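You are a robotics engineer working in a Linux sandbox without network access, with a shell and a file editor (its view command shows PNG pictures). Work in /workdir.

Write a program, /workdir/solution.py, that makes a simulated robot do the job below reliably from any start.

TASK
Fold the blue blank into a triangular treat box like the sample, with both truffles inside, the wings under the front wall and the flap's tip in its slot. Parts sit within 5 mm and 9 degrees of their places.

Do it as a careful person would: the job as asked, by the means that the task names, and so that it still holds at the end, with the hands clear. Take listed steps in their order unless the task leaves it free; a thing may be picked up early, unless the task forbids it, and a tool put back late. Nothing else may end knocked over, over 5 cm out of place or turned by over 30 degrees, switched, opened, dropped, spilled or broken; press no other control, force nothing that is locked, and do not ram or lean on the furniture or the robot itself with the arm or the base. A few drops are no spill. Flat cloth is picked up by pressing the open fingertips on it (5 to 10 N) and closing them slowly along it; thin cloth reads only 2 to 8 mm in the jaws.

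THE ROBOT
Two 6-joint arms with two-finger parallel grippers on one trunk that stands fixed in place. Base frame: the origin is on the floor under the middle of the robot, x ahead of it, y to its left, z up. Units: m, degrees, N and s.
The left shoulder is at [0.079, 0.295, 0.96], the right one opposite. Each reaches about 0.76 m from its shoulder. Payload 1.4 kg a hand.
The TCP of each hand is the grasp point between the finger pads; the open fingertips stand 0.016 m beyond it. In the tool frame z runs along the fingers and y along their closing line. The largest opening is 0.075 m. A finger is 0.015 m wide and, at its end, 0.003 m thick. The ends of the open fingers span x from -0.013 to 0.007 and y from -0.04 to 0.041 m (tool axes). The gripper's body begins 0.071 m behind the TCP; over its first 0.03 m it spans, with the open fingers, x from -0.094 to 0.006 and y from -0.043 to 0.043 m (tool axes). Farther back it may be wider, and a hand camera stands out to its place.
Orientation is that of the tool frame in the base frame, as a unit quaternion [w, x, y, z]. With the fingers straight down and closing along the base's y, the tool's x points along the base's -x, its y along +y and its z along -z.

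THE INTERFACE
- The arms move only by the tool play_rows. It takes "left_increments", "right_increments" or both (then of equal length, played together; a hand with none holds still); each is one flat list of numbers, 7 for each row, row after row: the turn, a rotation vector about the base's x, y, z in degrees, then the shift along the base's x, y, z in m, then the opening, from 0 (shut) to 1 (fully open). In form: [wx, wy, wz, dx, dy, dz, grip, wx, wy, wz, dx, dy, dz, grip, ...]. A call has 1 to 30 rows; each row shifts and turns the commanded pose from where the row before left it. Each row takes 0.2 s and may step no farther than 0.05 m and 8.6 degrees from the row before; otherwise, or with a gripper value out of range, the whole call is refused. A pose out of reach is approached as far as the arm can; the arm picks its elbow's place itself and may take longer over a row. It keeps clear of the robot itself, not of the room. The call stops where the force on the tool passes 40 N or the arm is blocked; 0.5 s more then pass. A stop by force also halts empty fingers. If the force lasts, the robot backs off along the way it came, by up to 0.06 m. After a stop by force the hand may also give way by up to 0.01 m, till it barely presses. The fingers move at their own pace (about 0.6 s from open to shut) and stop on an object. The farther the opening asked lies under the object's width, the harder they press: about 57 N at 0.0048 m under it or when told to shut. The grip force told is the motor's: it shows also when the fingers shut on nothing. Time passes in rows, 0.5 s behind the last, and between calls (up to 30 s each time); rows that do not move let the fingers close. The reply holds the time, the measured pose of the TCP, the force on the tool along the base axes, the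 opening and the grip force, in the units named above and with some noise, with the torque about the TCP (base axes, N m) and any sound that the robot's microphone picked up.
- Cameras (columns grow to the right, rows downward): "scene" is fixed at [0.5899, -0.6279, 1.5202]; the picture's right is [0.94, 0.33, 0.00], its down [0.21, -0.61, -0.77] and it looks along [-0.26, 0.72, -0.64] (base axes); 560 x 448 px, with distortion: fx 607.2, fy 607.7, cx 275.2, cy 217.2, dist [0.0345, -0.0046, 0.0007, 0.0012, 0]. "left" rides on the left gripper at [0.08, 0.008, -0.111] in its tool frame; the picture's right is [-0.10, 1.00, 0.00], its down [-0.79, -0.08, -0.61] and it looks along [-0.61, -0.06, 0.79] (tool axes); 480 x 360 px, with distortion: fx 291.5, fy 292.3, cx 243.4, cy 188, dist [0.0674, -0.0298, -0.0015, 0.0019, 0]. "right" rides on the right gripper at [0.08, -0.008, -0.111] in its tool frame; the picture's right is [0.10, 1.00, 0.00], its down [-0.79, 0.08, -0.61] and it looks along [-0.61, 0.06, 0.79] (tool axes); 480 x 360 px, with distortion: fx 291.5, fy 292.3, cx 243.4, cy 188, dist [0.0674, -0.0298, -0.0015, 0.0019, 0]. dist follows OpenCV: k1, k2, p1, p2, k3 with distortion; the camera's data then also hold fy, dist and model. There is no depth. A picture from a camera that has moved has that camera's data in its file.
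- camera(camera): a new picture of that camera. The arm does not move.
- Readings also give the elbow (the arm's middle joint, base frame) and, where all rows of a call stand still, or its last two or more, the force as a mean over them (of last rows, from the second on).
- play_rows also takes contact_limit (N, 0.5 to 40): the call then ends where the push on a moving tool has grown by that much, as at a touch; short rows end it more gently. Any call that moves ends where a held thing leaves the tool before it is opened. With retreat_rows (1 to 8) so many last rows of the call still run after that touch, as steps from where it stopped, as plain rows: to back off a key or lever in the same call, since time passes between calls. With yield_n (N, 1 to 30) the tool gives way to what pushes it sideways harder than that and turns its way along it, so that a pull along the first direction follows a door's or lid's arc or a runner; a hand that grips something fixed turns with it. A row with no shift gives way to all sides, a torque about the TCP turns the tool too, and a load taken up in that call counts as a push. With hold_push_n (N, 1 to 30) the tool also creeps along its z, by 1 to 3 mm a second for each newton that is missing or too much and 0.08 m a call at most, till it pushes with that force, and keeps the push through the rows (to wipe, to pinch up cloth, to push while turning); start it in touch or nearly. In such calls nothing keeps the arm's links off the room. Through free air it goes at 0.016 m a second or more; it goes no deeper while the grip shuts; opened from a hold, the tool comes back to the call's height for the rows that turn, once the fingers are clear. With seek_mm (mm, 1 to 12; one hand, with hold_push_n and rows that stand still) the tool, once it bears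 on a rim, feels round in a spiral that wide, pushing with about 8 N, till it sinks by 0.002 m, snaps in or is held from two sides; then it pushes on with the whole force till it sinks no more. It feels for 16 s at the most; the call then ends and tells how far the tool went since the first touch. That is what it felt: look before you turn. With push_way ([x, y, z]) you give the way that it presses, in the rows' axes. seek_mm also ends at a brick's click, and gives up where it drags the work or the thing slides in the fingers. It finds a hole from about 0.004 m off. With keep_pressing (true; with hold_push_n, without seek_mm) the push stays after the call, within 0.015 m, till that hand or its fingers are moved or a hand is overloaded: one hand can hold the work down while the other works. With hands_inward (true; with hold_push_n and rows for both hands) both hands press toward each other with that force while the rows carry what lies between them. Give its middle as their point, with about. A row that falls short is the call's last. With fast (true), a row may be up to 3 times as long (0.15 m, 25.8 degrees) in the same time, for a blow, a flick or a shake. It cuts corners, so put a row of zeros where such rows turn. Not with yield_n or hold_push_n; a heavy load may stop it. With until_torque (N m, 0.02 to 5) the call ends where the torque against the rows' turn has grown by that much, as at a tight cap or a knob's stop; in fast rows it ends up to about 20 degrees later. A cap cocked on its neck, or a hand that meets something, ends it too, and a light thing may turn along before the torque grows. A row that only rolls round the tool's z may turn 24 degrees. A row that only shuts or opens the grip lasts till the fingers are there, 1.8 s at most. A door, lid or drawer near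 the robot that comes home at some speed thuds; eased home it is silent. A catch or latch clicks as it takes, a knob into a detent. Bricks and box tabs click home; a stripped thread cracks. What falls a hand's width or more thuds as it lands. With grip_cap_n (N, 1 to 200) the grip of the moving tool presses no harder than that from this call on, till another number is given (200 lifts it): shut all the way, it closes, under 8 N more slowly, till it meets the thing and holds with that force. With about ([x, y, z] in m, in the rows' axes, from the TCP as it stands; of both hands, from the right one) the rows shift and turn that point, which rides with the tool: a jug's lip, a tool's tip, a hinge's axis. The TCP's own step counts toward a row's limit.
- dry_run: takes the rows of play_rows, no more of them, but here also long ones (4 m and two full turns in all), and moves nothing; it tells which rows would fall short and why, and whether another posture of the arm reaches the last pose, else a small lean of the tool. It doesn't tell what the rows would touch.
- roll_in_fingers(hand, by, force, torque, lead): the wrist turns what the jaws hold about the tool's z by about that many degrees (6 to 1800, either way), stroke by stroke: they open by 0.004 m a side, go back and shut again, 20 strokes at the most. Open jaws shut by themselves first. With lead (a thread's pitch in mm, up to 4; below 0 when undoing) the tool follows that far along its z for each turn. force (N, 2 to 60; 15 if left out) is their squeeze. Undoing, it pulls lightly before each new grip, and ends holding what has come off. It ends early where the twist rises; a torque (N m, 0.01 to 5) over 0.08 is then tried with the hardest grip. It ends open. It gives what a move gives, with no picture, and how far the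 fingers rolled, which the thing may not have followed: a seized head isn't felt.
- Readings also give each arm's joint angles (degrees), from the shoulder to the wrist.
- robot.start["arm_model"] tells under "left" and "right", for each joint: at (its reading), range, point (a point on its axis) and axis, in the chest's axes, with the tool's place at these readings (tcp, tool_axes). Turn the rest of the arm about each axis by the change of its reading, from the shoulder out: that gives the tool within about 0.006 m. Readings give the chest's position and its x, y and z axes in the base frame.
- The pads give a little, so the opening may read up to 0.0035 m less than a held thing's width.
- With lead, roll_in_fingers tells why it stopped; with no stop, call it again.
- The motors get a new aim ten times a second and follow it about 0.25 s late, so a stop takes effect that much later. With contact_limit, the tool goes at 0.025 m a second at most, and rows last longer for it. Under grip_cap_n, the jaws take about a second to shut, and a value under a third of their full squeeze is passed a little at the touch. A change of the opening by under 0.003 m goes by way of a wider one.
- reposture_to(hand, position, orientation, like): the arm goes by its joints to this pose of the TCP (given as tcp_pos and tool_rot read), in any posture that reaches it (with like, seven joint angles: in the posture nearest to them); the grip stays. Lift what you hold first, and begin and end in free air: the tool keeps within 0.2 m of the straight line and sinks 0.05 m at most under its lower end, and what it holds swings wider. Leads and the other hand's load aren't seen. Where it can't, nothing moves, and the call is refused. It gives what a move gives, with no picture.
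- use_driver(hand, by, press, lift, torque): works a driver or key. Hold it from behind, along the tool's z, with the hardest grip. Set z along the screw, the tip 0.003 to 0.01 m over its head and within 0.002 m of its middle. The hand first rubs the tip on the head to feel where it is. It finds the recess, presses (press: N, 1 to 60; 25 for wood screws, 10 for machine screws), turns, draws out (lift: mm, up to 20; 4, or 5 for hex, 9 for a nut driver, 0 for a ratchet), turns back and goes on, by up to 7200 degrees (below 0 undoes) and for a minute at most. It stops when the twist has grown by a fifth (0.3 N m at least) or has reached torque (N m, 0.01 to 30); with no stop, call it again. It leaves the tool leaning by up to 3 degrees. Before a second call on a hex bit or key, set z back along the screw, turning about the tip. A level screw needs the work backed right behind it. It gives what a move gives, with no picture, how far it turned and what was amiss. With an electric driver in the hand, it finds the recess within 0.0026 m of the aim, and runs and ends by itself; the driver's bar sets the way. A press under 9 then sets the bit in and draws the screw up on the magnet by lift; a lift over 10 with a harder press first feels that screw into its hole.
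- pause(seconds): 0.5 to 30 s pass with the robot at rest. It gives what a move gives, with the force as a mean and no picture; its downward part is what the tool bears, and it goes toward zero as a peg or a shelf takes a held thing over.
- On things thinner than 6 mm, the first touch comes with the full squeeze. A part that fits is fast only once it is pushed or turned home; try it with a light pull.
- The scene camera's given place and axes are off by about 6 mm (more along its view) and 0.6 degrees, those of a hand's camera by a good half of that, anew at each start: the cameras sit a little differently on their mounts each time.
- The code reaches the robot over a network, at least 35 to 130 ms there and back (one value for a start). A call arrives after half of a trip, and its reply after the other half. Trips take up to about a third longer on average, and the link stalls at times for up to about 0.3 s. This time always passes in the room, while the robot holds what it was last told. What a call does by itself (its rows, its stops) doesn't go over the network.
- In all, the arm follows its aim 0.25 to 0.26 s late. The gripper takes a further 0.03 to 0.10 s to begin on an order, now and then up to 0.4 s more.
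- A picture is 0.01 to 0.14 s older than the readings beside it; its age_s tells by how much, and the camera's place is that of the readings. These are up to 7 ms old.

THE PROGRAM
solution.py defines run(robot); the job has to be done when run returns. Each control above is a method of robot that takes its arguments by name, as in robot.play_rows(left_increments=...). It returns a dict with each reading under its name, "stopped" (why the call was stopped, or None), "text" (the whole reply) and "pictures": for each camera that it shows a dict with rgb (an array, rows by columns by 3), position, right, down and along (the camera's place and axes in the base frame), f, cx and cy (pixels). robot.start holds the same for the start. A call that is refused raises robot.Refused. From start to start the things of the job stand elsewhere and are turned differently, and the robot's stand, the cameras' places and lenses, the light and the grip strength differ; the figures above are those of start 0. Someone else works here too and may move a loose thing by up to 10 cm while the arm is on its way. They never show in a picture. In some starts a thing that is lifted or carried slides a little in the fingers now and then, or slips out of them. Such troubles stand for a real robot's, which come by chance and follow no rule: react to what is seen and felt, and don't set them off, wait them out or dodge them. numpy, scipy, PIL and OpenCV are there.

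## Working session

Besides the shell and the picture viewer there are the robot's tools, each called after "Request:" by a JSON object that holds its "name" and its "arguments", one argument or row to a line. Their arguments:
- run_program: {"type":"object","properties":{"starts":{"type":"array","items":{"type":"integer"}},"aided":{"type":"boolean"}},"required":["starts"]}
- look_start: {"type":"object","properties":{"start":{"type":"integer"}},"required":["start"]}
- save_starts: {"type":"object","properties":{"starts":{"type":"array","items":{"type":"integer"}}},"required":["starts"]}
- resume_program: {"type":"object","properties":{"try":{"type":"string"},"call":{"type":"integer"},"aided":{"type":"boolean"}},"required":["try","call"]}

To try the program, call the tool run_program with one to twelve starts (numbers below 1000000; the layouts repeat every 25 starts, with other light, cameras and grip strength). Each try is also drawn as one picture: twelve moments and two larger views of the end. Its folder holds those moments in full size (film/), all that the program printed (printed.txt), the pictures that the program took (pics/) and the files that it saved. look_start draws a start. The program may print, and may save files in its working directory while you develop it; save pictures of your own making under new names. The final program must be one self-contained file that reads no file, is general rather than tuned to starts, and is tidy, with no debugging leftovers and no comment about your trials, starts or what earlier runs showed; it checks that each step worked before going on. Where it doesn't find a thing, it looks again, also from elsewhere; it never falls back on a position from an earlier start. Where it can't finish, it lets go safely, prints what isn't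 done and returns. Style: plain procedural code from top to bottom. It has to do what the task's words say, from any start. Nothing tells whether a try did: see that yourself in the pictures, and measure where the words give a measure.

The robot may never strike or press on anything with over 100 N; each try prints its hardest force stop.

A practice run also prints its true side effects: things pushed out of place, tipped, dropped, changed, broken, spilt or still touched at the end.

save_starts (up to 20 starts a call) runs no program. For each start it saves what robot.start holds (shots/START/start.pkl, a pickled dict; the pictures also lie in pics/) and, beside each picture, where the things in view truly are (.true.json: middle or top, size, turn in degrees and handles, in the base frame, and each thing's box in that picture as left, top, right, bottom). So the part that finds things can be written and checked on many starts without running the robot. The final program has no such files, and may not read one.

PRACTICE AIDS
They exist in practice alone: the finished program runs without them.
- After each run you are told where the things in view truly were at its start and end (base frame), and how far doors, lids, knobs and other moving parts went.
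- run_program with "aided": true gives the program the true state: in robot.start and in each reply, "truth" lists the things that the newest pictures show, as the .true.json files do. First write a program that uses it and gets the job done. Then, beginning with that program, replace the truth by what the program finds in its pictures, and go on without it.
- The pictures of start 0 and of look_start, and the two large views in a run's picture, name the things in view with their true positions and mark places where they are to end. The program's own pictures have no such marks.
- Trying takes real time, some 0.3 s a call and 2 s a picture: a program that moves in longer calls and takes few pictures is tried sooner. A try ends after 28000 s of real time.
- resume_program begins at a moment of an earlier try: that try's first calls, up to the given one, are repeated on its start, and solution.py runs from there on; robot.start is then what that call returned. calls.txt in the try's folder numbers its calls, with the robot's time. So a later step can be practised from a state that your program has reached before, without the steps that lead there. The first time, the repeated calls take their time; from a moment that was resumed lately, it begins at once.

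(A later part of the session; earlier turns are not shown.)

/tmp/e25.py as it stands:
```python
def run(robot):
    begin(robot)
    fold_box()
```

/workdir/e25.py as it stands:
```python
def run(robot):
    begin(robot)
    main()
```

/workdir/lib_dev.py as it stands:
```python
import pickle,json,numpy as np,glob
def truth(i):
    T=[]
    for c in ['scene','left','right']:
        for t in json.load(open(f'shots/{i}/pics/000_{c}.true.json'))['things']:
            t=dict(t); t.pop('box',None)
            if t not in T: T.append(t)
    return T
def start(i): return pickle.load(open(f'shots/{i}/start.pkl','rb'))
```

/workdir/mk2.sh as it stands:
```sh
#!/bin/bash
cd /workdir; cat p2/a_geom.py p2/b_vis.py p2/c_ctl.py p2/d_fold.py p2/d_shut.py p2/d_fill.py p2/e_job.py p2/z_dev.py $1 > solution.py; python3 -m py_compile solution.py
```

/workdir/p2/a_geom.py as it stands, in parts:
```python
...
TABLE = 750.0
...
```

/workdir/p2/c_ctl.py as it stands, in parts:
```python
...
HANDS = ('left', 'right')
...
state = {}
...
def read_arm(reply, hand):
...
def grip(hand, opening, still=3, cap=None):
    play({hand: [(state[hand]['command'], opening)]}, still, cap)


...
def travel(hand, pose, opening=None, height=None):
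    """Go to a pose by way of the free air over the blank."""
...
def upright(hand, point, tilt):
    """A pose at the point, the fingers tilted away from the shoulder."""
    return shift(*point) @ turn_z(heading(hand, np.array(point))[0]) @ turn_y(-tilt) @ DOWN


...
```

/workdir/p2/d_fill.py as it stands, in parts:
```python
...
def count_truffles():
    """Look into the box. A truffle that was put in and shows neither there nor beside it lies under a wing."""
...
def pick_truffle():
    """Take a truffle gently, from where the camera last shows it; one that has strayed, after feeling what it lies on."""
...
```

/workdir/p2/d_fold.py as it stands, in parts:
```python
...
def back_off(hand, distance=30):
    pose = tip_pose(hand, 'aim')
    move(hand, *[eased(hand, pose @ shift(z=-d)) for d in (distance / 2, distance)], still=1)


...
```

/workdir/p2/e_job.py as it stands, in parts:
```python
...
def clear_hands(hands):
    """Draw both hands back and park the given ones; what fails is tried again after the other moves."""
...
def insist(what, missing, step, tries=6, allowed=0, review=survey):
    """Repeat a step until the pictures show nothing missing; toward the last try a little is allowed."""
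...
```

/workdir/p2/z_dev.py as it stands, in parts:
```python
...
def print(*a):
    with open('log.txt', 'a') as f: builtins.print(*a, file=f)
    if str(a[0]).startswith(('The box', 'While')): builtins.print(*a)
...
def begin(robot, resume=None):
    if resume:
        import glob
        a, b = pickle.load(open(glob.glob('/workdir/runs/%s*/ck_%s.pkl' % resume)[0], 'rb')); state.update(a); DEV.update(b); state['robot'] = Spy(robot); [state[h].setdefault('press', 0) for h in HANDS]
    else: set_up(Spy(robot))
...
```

Request:
{"name": "resume_program", "arguments": {
  "try": "runs/076_start5",
  "call": 395,
  "aided": true
}}

```text
start 5: the program ran to its end; ended at 830 s after 136 calls; force stops 0; side effects: none; picture: runs/078_start5/film.png
truly, at the start (base frame, m): blue box blank middle [0.482, 0.144, 0.751], turned 26.0 degrees; gold truffle middle [0.488, -0.099, 0.764], turned -72.0 degrees; gold truffle middle [0.505, -0.145, 0.764], turned 37.0 degrees; blue box blank left end middle [0.42, 0.114, 0.751], turned to 0.0 degrees (shut 90.0, open 0.0); blue box blank left wing middle [0.42, 0.084, 0.751], turned to 0.0 degrees (shut 90.0, open 0.0); blue box blank flap middle [0.427, 0.255, 0.751], turned to 0.0 degrees (shut 120.0, open 0.0); blue box blank back middle [0.451, 0.208, 0.751], turned to 0.0 degrees (shut 120.0, open 0.0); blue box blank tip middle [0.414, 0.283, 0.751], turned to 0.0 degrees (shut 90.0, open 0.0); ruler middle [0.47, -0.53, 0.751], turned -10.0 degrees; blue box blank front middle [0.513, 0.082, 0.751], turned to 0.0 degrees (shut 120.0, open 0.0); blue box blank right end middle [0.544, 0.175, 0.751], turned to 0.0 degrees (shut 90.0, open 0.0); blue box blank right wing middle [0.568, 0.157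, 0.751], turned to 0.0 degrees (shut 90.0, open 0.0); truffle dish middle [0.497, -0.127, 0.754], turned -72.0 degrees; finished sample box middle [0.533, 0.46, 0.782], turned -71.0 degrees
truly, at the end (base frame, m): blue box blank flap middle [0.467, 0.142, 0.799], turned to 120.9 degrees (shut 120.0, open 0.0); blue box blank front middle [0.464, 0.134, 0.78], turned to 120.4 degrees (shut 120.0, open 0.0); blue box blank back middle [0.479, 0.166, 0.782], turned to 119.3 degrees (shut 120.0, open 0.0); blue box blank left end middle [0.427, 0.172, 0.77], turned to 92.6 degrees (shut 90.0, open 0.0); ruler middle [0.47, -0.53, 0.751], turned -10.0 degrees; base of the mint box middle [0.723, 0.143, 0.774], turned to -0.0 degrees (shut 0.0, open 19.0); truffle dish middle [0.497, -0.127, 0.754], turned -72.0 degrees; front of the mint box middle [0.746, 0.121, 0.78], turned to -0.0 degrees (shut 0.0, open 19.0); right front gusset of the mint box middle [0.747, 0.095, 0.767], turned to 0.0 degrees (shut 0.0, open -90.0); right back gusset of the mint box middle [0.743, 0.098, 0.75], turned to -0.1 degrees (shut 0.0, open 90.0); taped front base flap of the blue box middle [0.749, 0.211, 0.77], turned to 0.1 degrees (shut 90.0, open 0.0); left side of the mint box middle [0.756, 0.156, 0.766], turned to 0.0 degrees (shut 0.0, open 19.0); lid flap of the mint box middle [0.759, 0.116, 0.77], turned to -0.0 degrees (shut 0.0, open 130.0); back base flap of the blue box middle [0.749, 0.244, 0.754], turned to -0.1 degrees (shut 90.0, open 0.0); left front gusset of the mint box middle [0.777, 0.143, 0.767], turned to -0.0 degrees (shut 0.0, open 90.0); left back gusset of the mint box middle [0.772, 0.146, 0.75], turned to 0.1 degrees (shut 0.0, open -90.0)
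truly, parts that move: blue box blank left end turns from 90 (shut) to 0 (open) degrees: 0 at the start, 0 to 166.3 on the way, 92.6 at the end; blue box blank left wing turns from 90 (shut) to 0 (open) degrees: 0 at the start, -3.5 to 152.3 on the way, 88.5 at the end; blue box blank flap turns from 120 (shut) to 0 (open) degrees: 0 at the start, -14 to 120.9 on the way, 120.9 at the end; blue box blank back turns from 120 (shut) to 0 (open) degrees: 0 at the start, 0 to 120.6 on the way, 119.3 at the end; blue box blank tip turns from 90 (shut) to 0 (open) degrees: 0 at the start, 0 to 172 on the way, 91.5 at the end; blue box blank front turns from 120 (shut) to 0 (open) degrees: 0 at the start, 0 to 120.4 on the way, 120.4 at the end; blue box blank right end turns from 90 (shut) to 0 (open) degrees: 0 at the start, 0 to 166.2 on the way, 91.5 at the end; blue box blank right wing turns from 90 (shut) to 0 (open) degrees: 0 at the start, -3.4 to 142.6 on the way, 89.1 at the end
```

```bash
cd /workdir; grep -v '^L[lr] ' runs/078_start5/log.txt | cut -c1-220 | head -50
```

```text
CHECKPOINT wings 395
CHECKPOINT raised 395
  around 407 w 16.1 f 0.1 F [-4.   2.4  0.2] tip [ 1.7 -0.6  3.6] T 458 141 -25 
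  pinched 409 w 0.3 f 59.2 F [-0.2 -0.4  0. ] tip [ 1.7 -4.6  3.5] T 464 140 -25 t1 tip=97
  rolled 411 w 0.3 f 58.9 F [ 2.4 -1.8 -2.8] tip [ 3.3 -0.4  1.2] T 459 144 -25 t1 back=52 tip=92
CHECKPOINT tip 419
CHECKPOINT front 419
CHECKPOINT back 419
   into ((15, -8), (28, 0, -105)) -3.1467306170840175
   truffle [474.5 -96.2 764. ] [array([475.3, -97.6, 764. ])] (4, 0, 0) 4 [array([488., -99., 764.]), array([ 505., -145.,  764.])]
   truffle [475.3 -97.6 764. ] [array([473.5, -95.5, 764. ])] (4, 0, 0) 4 [array([488., -99., 764.]), array([ 505., -145.,  764.])]
  around 434 w 38.8 f 0.0 F [-2.6 -0.5 -1.8] tip [ 126.6 -216.3    6.8] T 459 144 -25 
  gripped 436 w 24.1 f 5.4 F [ 0.2  0.5 -0.7] tip [ 127.  -215.6    7.4] T 459 144 -25 
  over 446 w 24.5 f 4.0 F [-3.5 -5.6  0.5] tip [11.9 -3.4 34.9] T 459 144 -25 
  down 448 w 24.5 f 3.7 F [-3.7 -4.2  2.8] tip [18.6 -4.8 14.2] T 459 144 -25 
  released 450 w 32.5 f 0.1 F [-3.3 -3.8  0.9] tip [19.5 -3.  15.2] T 459 144 -25 
   inside [array([12.8,  2.6, 11.5])] 0
   into ((-15, -2), (28, 12, 60)) -3.4481300316438706
   truffle [ 494.8 -136.6  764. ] [array([ 492.9, -139.7,  764. ])] (9, 0, 0) 4 [array([472., 142., 761.]), array([ 505., -145.,  764.])]
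   truffle [ 492.9 -139.7  764. ] [array([ 491.1, -137.7,  764. ])] (9, 0, 0) 4 [array([472., 142., 761.]), array([ 505., -145.,  764.])]
  around 467 w 38.8 f 0.0 F [-3.  -1.9  0.9] tip [ 158.7 -246.6    7.3] T 459 144 -25 
  gripped 469 w 24.1 f 6.2 F [-4.9 -2.5  2.8] tip [ 157.2 -247.8    7.1] T 459 144 -25 
  over 478 w 24.1 f 6.0 F [ 4.3  2.9 -1.4] tip [-9.1 -0.5 30.5] T 459 144 -25 
  down 480 w 24.1 f 5.1 F [1.3 0.4 2.8] tip [-17.7   2.3  19.3] T 459 144 -25 
  released 482 w 32.2 f 0.0 F [2.8 1.6 2.1] tip [-18.4   1.1  12.8] T 459 144 -25 
   inside [array([14.1,  4. , 11.5]), array([-15. ,  -2. ,  17.3])] 1
CHECKPOINT filled 485
  before 502 w 0.0 f 44.8 F [-1.8  0.2 -2. ] tip [86.5 -0.6 76.6] T 459 144 -25 
  pushed L [  8.9  -6.9 103.3] [ 8.9  0.  96.2] R [56.6 -0.  11.7] 504 w 74.5 f 0.3 F [-3.8 -5.2  1.7] tip [55.7  2.4 15.1] T 463 148 -25 front=36 back=88 flap=0
  pushed L [-1.8 -3.5 74.9] [-3.6  0.  69.9] R [46.9 -0.  22. ] 506 w 74.5 f 0.3 F [-3.9 -4.2  1.9] tip [43.3  0.7 27.3] T 464 154 -25 t3 front=48 back=98
  pushed L [-9.6 -5.3 57.1] [-7.7  0.  44.4] R [24.1 -0.  32.9] 508 w 74.5 f 0.1 F [-4.7 -6.2  1.2] tip [18.8  2.8 42.6] T 470 163 -25 front=59 back=120
  pushed L [-12.1  -6.8  55. ] [-11.1   0.   34.3] R [-1.2 -0.  35.8] 510 w 74.5 f 0.1 F [-6.  -6.7  0.4] tip [-9.1  2.1 47.9] T 470 163 -25 front=85
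  pushed L [-22.2  -7.6  52.3] [-17.4   0.   31.6] R [-14.6  -0.   31.2] 512 w 74.5 f 0.2 F [-5.2 -6.3  0.5] tip [-26.4   2.1  46.6] T 466 152 -25 front=112 Rwing=85 Lwing=84
  spread 514 w 58.4 f 0.0 F [ 9.1  4.1 -1. ] tip [-40.9  -8.2  62.8] T 464 147 -26 front=116 flap=21 Rwing=87 Lwing=86
  flap 516 w 33.3 f 0.0 F [8.4 3.9 1.2] tip [-36.1 -11.3  54.1] T 467 147 -26 back=118 flap=75
  home 518 w 30.1 f 0.0 F [ 8.1  2.  -0.6] tip [-30.2 -13.3  48.4] T 471 150 -26 front=118 back=121 flap=95
  home 520 w 26.6 f 1.7 F [6.9 2.  0.1] tip [-28.8 -13.9  48.2] T 471 150 -26 flap=104
  home 522 w 22.7 f 1.2 F [0.5 1.6 1.2] tip [-28.1 -13.5  47.2] T 470 148 -26 front=120 flap=115 Rwing=88 Lwing=87
   STOP 523 stopped in row 4 (left hand): the held thing left the tool; the comman 0.0311 0.0
   !! 523 heard: click
  home 524 w 31.1 f 0.0 F [ 0.9 -0.4 -0.2] tip [-24.4 -14.   46.8] T 471 149 -26 back=119 flap=121
  home 525 w 31.1 f 0.0 F [ 0.9 -0.4 -0.2] tip [-24.4 -14.   46.8] T 471 149 -26 
```

```bash
cd /workdir; sed -n '410,420p' runs/076_start5/calls.txt | cut -c1-100; cat > e34.py <<'E'
def run(robot):
    begin(robot,('076_start5','back'))
    for h in HANDS:
        read_arm(robot.start, h); state[h].update(command=state[h]['q'], aim=state[h]['q'], press=0, opening=75)
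    state['untouched'] = [np.array([494, -139, 764.])]
    state['right']['opening'] = 0
    clear_hands(['left'])
    count_truffles()
    insist('putting the truffles in', lambda: 2 - len(state['inside']), fill, 8, review=count_truffles)
E
./mk2.sh e34.py
```

```text
410 665.3 s play_rows
411 665.4 s camera
412 668.8 s play_rows
413 669.0 s camera
414 670.8 s play_rows
415 672.9 s play_rows
416 674.6 s play_rows
417 677.3 s play_rows
418 677.4 s camera
419 682.2 s play_rows
420 682.3 s camera
```

Request:
{"name": "resume_program", "arguments": {
  "try": "runs/076_start5",
  "call": 415,
  "aided": true
}}

```text
start 5: the program ran to its end; ended at 750 s after 53 calls; force stops 0; side effects: none; picture: runs/079_start5/film.png
truly, at the start (base frame, m): blue box blank middle [0.482, 0.144, 0.751], turned 26.0 degrees; gold truffle middle [0.488, -0.099, 0.764], turned -72.0 degrees; gold truffle middle [0.505, -0.145, 0.764], turned 37.0 degrees; blue box blank left end middle [0.42, 0.114, 0.751], turned to 0.0 degrees (shut 90.0, open 0.0); blue box blank left wing middle [0.42, 0.084, 0.751], turned to 0.0 degrees (shut 90.0, open 0.0); blue box blank flap middle [0.427, 0.255, 0.751], turned to 0.0 degrees (shut 120.0, open 0.0); blue box blank back middle [0.451, 0.208, 0.751], turned to 0.0 degrees (shut 120.0, open 0.0); blue box blank tip middle [0.414, 0.283, 0.751], turned to 0.0 degrees (shut 90.0, open 0.0); ruler middle [0.47, -0.53, 0.751], turned -10.0 degrees; blue box blank front middle [0.513, 0.082, 0.751], turned to 0.0 degrees (shut 120.0, open 0.0); blue box blank right end middle [0.544, 0.175, 0.751], turned to 0.0 degrees (shut 90.0, open 0.0); blue box blank right wing middle [0.568, 0.157, 0.751], turned to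 0.0 degrees (shut 90.0, open 0.0); truffle dish middle [0.497, -0.127, 0.754], turned -72.0 degrees; finished sample box middle [0.533, 0.46, 0.782], turned -71.0 degrees
truly, at the end (base frame, m): blue box blank middle [0.461, 0.142, 0.751], turned -25.0 degrees; gold truffle middle [0.476, 0.142, 0.761], turned 52.0 degrees; gold truffle middle [0.45, 0.151, 0.761], turned 11.0 degrees; blue box blank left wing middle [0.419, 0.142, 0.778], turned to 81.8 degrees (shut 90.0, open 0.0); blue box blank front middle [0.434, 0.085, 0.768], turned to 31.4 degrees (shut 120.0, open 0.0); blue box blank right wing middle [0.488, 0.108, 0.779], turned to 75.9 degrees (shut 90.0, open 0.0); blue box blank left end middle [0.417, 0.164, 0.77], turned to 93.3 degrees (shut 90.0, open 0.0); blue box blank right end middle [0.506, 0.121, 0.77], turned to 91.4 degrees (shut 90.0, open 0.0); blue box blank back middle [0.485, 0.193, 0.78], turned to 53.7 degrees (shut 120.0, open 0.0); blue box blank flap middle [0.499, 0.222, 0.822], turned to -2.2 degrees (shut 120.0, open 0.0); blue box blank tip middle [0.505, 0.234, 0.846], turned to 95.0 degrees (shut 90.0, open 0.0); finished sample box middle [0.533, 0.46, 0.782], turned -71.0 degrees; truffle dish middle [0.497, -0.127, 0.754], turned -72.0 degrees; base of the mint box middle [0.723, 0.143, 0.774], turned to -0.0 degrees (shut 0.0, open 19.0); right side of the mint box middle [0.727, 0.108, 0.766], turned to 0.0 degrees (shut 0.0, open 19.0); front of the mint box middle [0.746, 0.121, 0.78], turned to -0.0 degrees (shut 0.0, open 19.0)
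truly, parts that move: blue box blank left end turns from 90 (shut) to 0 (open) degrees: 0 at the start, 0 to 93.3 on the way, 93.3 at the end; blue box blank left wing turns from 90 (shut) to 0 (open) degrees: 0 at the start, 0 to 81.8 on the way, 81.8 at the end; blue box blank flap turns from 120 (shut) to 0 (open) degrees: 0 at the start, -2.2 to 0 on the way, -2.2 at the end; blue box blank back turns from 120 (shut) to 0 (open) degrees: 0 at the start, 0 to 53.8 on the way, 53.7 at the end; blue box blank tip turns from 90 (shut) to 0 (open) degrees: 0 at the start, 0 to 95 on the way, 95 at the end; blue box blank front turns from 120 (shut) to 0 (open) degrees: 0 at the start, 0 to 31.5 on the way, 31.4 at the end; blue box blank right end turns from 90 (shut) to 0 (open) degrees: 0 at the start, 0 to 91.4 on the way, 91.4 at the end; blue box blank right wing turns from 90 (shut) to 0 (open) degrees: 0 at the start, 0 to 75.9 on the way, 75.9 at the end
```

```bash
cd /workdir; grep -v '^L[lr] ' runs/079_start5/log.txt | cut -c1-220 | head -50
```

```text
   inside [] 0
   into ((15, -8), (28, 0, -105)) -3.159019819350971
  over 407 w 24.5 f 3.0 F [-0.7 -1.3 -0.5] tip [ 9.4 -5.4 32.7] T 458 141 -25 
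  down 409 w 24.5 f 3.1 F [-5.4 -6.4  2.9] tip [18.2 -4.  14.2] T 461 142 -25 
  released 411 w 32.5 f 0.0 F [-3.7 -4.3  2.6] tip [18.6 -3.8 12.7] T 461 142 -25 
   inside [array([10.7, -2.5, 11.5])] 0
   into ((-15, -2), (28, 0, 60)) -5.0498165886121456
   truffle [ 490.6 -134.8  764. ] [array([ 489.8, -138.3,  764. ])] (9, 0, 0) 4 [array([471., 136., 761.]), array([ 505., -145.,  764.])]
   truffle [ 489.8 -138.3  764. ] [array([ 490. , -135.3,  764. ])] (9, 0, 0) 4 [array([471., 136., 761.]), array([ 505., -145.,  764.])]
  around 430 w 39.2 f 0.1 F [ 5.1  2.2 -1.7] tip [ 156.3 -240.1    5.7] T 461 142 -25 
  gripped 432 w 24.1 f 6.2 F [3.9 1.1 0.7] tip [ 156.3 -239.9    5.9] T 461 142 -25 
  over 441 w 24.5 f 6.3 F [-3.2 -3.4  0. ] tip [-6.5 -1.7 30.9] T 461 142 -25 
  down 443 w 24.5 f 5.1 F [1.2 0.6 1.7] tip [-19.1  -0.9  14. ] T 461 142 -25 
  released 445 w 32.5 f 0.1 F [-1.8 -1.7  2.2] tip [-19.6  -1.6  11.4] T 461 142 -25 
   inside [array([12.8,  3.9, 11.5]), array([-12.3,   1.2,  11.5])] 0
```

```bash
cd /workdir; cat > e34.py <<'E'
def run(robot):
    begin(robot,('076_start5','back'))
    for h in HANDS:
        read_arm(robot.start, h); state[h].update(command=state[h]['q'], aim=state[h]['q'], press=0, opening=75)
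    state['untouched'] = [np.array([494, -139, 764.])]
    state['right']['opening'] = 0
    print('start w', state['right']['width'])
    for spot in ((410, -50), (470, -20), (380, -150), (520, 0), (420, 30)):
        try:
            travel('right', upright('right', (*spot, TABLE + 14), 12), 0, 80)
            grip('right', 50); back_off('right', 50)
            pick_truffle()
        except Trouble as t:
            print('trouble', t); clear_hands(['left'])
    insist('putting the truffles in', lambda: 2 - len(state['inside']), fill, 8, review=count_truffles)
E
./mk2.sh e34.py
```

```text
(no output)
```

Request:
{"name": "resume_program", "arguments": {
  "try": "runs/076_start5",
  "call": 415,
  "aided": true
}}

```text
start 5: the program ran to its end; ended at 892 s after 148 calls; force stops 0; side effects: none; picture: runs/080_start5/film.png
truly, at the start (base frame, m): blue box blank middle [0.482, 0.144, 0.751], turned 26.0 degrees; gold truffle middle [0.488, -0.099, 0.764], turned -72.0 degrees; gold truffle middle [0.505, -0.145, 0.764], turned 37.0 degrees; blue box blank left end middle [0.42, 0.114, 0.751], turned to 0.0 degrees (shut 90.0, open 0.0); blue box blank left wing middle [0.42, 0.084, 0.751], turned to 0.0 degrees (shut 90.0, open 0.0); blue box blank flap middle [0.427, 0.255, 0.751], turned to 0.0 degrees (shut 120.0, open 0.0); blue box blank back middle [0.451, 0.208, 0.751], turned to 0.0 degrees (shut 120.0, open 0.0); blue box blank tip middle [0.414, 0.283, 0.751], turned to 0.0 degrees (shut 90.0, open 0.0); ruler middle [0.47, -0.53, 0.751], turned -10.0 degrees; blue box blank front middle [0.513, 0.082, 0.751], turned to 0.0 degrees (shut 120.0, open 0.0); blue box blank right end middle [0.544, 0.175, 0.751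], turned to 0.0 degrees (shut 90.0, open 0.0); blue box blank right wing middle [0.568, 0.157, 0.751], turned to 0.0 degrees (shut 90.0, open 0.0); truffle dish middle [0.497, -0.127, 0.754], turned -72.0 degrees; finished sample box middle [0.533, 0.46, 0.782], turned -71.0 degrees
truly, at the end (base frame, m): blue box blank middle [0.459, 0.153, 0.751], turned -30.0 degrees; gold truffle middle [0.444, 0.16, 0.761], turned -127.0 degrees; gold truffle middle [0.47, 0.146, 0.761], turned 169.0 degrees; blue box blank left wing middle [0.417, 0.156, 0.778], turned to 82.0 degrees (shut 90.0, open 0.0); blue box blank front middle [0.426, 0.095, 0.765], turned to 24.2 degrees (shut 120.0, open 0.0); blue box blank right wing middle [0.483, 0.116, 0.779], turned to 75.9 degrees (shut 90.0, open 0.0); blue box blank left end middle [0.417, 0.177, 0.77], turned to 93.3 degrees (shut 90.0, open 0.0); blue box blank right end middle [0.502, 0.128, 0.77], turned to 91.3 degrees (shut 90.0, open 0.0); blue box blank back middle [0.487, 0.202, 0.78], turned to 53.0 degrees (shut 120.0, open 0.0); blue box blank flap middle [0.503, 0.23, 0.822], turned to -2.2 degrees (shut 120.0, open 0.0); blue box blank tip middle [0.51, 0.242, 0.845], turned to 94.9 degrees (shut 90.0, open 0.0); finished sample box middle [0.533, 0.46, 0.782], turned -71.0 degrees; truffle dish middle [0.497, -0.127, 0.754], turned -72.0 degrees; base of the mint box middle [0.723, 0.143, 0.774], turned to -0.0 degrees (shut 0.0, open 19.0); right side of the mint box middle [0.727, 0.108, 0.766], turned to 0.0 degrees (shut 0.0, open 19.0); front of the mint box middle [0.746, 0.121, 0.78], turned to -0.0 degrees (shut 0.0, open 19.0)
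truly, parts that move: blue box blank left end turns from 90 (shut) to 0 (open) degrees: 0 at the start, 0 to 93.3 on the way, 93.3 at the end; blue box blank left wing turns from 90 (shut) to 0 (open) degrees: 0 at the start, 0 to 82 on the way, 82 at the end; blue box blank flap turns from 120 (shut) to 0 (open) degrees: 0 at the start, -2.2 to 0 on the way, -2.2 at the end; blue box blank back turns from 120 (shut) to 0 (open) degrees: 0 at the start, 0 to 53.8 on the way, 53 at the end; blue box blank tip turns from 90 (shut) to 0 (open) degrees: 0 at the start, 0 to 95 on the way, 94.9 at the end; blue box blank front turns from 120 (shut) to 0 (open) degrees: 0 at the start, 0 to 31.5 on the way, 24.2 at the end; blue box blank right end turns from 90 (shut) to 0 (open) degrees: 0 at the start, 0 to 91.4 on the way, 91.3 at the end; blue box blank right wing turns from 90 (shut) to 0 (open) degrees: 0 at the start, 0 to 75.9 on the way, 75.9 at the end
```

```bash
cd /workdir; grep -v '^L[lr] ' runs/080_start5/log.txt | cut -c1-200 | head -70
```

```text
start w 24.5
   truffle [410.6 -44.1 764. ] [array([408.2, -43.7, 764. ])] (9, 0, 0) 4 [array([422., -43., 760.]), array([ 505., -145.,  764.])]
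   truffle [408.2 -43.7 764. ] [array([406. , -45.4, 764. ])] (9, 0, 0) 4 [array([422., -43., 760.]), array([ 505., -145.,  764.])]
  felt 408 w 39.2 f 0.0 F [-0.1  0.7  2.7] tip [  43.7 -194.8   -3. ] 
   truffle [406.  -45.4 764. ] [array([411.1, -40.2, 755.8])] (9, 0, 0) -4.225123046391104 [array([422., -43., 760.]), array([ 505., -145.,  764.])]
  around 414 w 39.2 f 0.1 F [-2.  -1.7  1.4] tip [  48.  -187.8   -0.3] T 458 141 -25 
  gripped 416 w 24.5 f 2.8 F [-2.1 -1.3  2.6] tip [  48.1 -188.    -0.5] T 458 141 -25 
   truffle [ 492.9 -141.7  764. ] [array([ 491.2, -142.8,  764. ])] (9, 0, 0) 4 [array([490., -19., 760.]), array([ 505., -145.,  764.])]
   truffle [ 491.2 -142.8  764. ] [array([ 489.4, -141.2,  764. ])] (9, 0, 0) 4 [array([490., -19., 760.]), array([ 505., -145.,  764.])]
  around 433 w 38.8 f 0.0 F [0.5 0.3 2.4] tip [ 159.4 -246.7    7.6] T 458 141 -25 
  gripped 435 w 24.5 f 3.3 F [-1.3 -0.8  2.8] tip [ 158.4 -247.6    6.4] T 458 141 -25 
   truffle [472.7 -20.9 764. ] [array([473.1, -18.6, 764. ])] (13, 0, 0) 4 [array([490., -19., 760.]), array([ 404., -145.,  760.])]
   truffle [473.1 -18.6 764. ] [array([471.9, -17.7, 764. ])] (13, 0, 0) 4 [array([490., -19., 760.]), array([ 404., -145.,  760.])]
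  felt 448 w 38.8 f 0.1 F [ 0.  -1.1  1.9] tip [  94.5 -136.7   -2.5] 
   truffle [471.9 -17.7 764. ] [array([476.1, -14. , 756.4])] (13, 0, 0) -3.5946659752547703 [array([490., -19., 760.]), array([ 404., -145.,  760.])]
  around 459 w 38.8 f 0.0 F [-3.5 -2.3  2.2] tip [  95.2 -136.3    0.1] T 458 141 -25 
  gripped 461 w 24.5 f 6.2 F [-8.8 -4.9  0.9] tip [  93.5 -139.7   -3.2] T 458 141 -25 
trouble a pose is out of the right arm's reach
   truffle [ 395.5 -140.6  764. ] [array([ 389.6, -146. ,  764. ])] (9, 0, 0) 4 [array([428.,  32., 760.]), array([ 404., -145.,  760.])]
   truffle [ 389.6 -146.   764. ] [array([ 387.2, -144.2,  764. ])] (9, 0, 0) 4 [array([428.,  32., 760.]), array([ 404., -145.,  760.])]
  felt 477 w 38.8 f 0.1 F [1.7 0.9 1.8] tip [  69.2 -290.7   -1.3] 
   truffle [ 387.2 -144.2  764. ] [array([ 391. , -142.3,  757.6])] (9, 0, 0) -2.4416808150889437 [array([428.,  32., 760.]), array([ 404., -145.,  760.])]
  around 487 w 38.8 f 0.0 F [-0.3 -1.1 -1.9] tip [  70.6 -288.8    1.3] T 458 147 -30 
  gripped 489 w 24.1 f 6.6 F [-1.4 -1.  -0.7] tip [  71.1 -288.3    2. ] T 458 147 -30 
   into ((15, -8), (28, 0, -105)) -3.14280656840537
  over 495 w 24.1 f 6.2 F [-1.1 -1.4  2.2] tip [ 9.8 -6.1 32.7] T 458 147 -30 
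  down 497 w 24.1 f 5.6 F [-5.4 -7.1  1.6] tip [15.6 -6.5 11.9] T 456 148 -30 
  released 499 w 32.2 f 0.1 F [-5.6 -6.7  2.2] tip [16.6 -3.9 13.7] T 456 148 -30 
   inside [array([11.1, -2. , 11.5])] 0
   into ((-15, -8), (28, 12, 75)) -4.0332840467853375
   truffle [413.7  32.2 764. ] [array([413.4,  32.7, 764. ])] (9, 0, -15) 4 [array([428.,  32., 760.]), array([465., 142., 761.])]
   truffle [413.4  32.7 764. ] [array([413.8,  32.5, 764. ])] (9, 0, -15) 4 [array([428.,  32., 760.]), array([465., 142., 761.])]
  felt 513 w 38.8 f 0.0 F [-0.2  0.3  5.7] tip [  30.1 -126.7   -1.6] 
   truffle [413.8  32.5 764. ] [array([416.4,  36.3, 757.2])] (9, 0, -15) -2.822280793055029 [array([428.,  32., 760.]), array([466., 142., 761.])]
  around 525 w 38.8 f 0.1 F [ 2.4  1.6 -0.3] tip [  31.9 -119.5    0.1] T 459 153 -30 front=24
  gripped 527 w 24.5 f 6.4 F [ 5.6  3.9 -0.7] tip [  31.6 -119.7    0.2] T 459 153 -30 
  over 536 w 24.5 f 6.3 F [-5.7 -5.4  1.6] tip [-9.7 -3.1 34.7] T 459 153 -30 
  down 538 w 24.5 f 5.6 F [ 0.4 -0.2  2.1] tip [-18.7  -2.3  19.9] T 459 153 -30 
  released 540 w 32.5 f 0.1 F [-1.4 -1.   2.9] tip [-18.8  -2.4  19.4] T 459 153 -30 
   inside [array([12.1, -1.8, 11.5]), array([-14.7,  -2.4,  11.5])] 0
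```

```bash
cd /workdir; ./mk2.sh e25.py; python mock2.py 13 14 15 2>&1 | tail -8
```

```text
    pick_truffle()
    ~~~~~~~~~~~~^^
  File "/workdir/mock2.py", line 33, in pick
    def pick(): S['held']=S.get('n',0)+1; _pick()
                                          ~~~~~^^
  File "solution.py", line 1339, in pick_truffle
    seen = loose_truffles(truffle, 20, floor)
TypeError: <lambda>() takes 2 positional arguments but 3 were given
```

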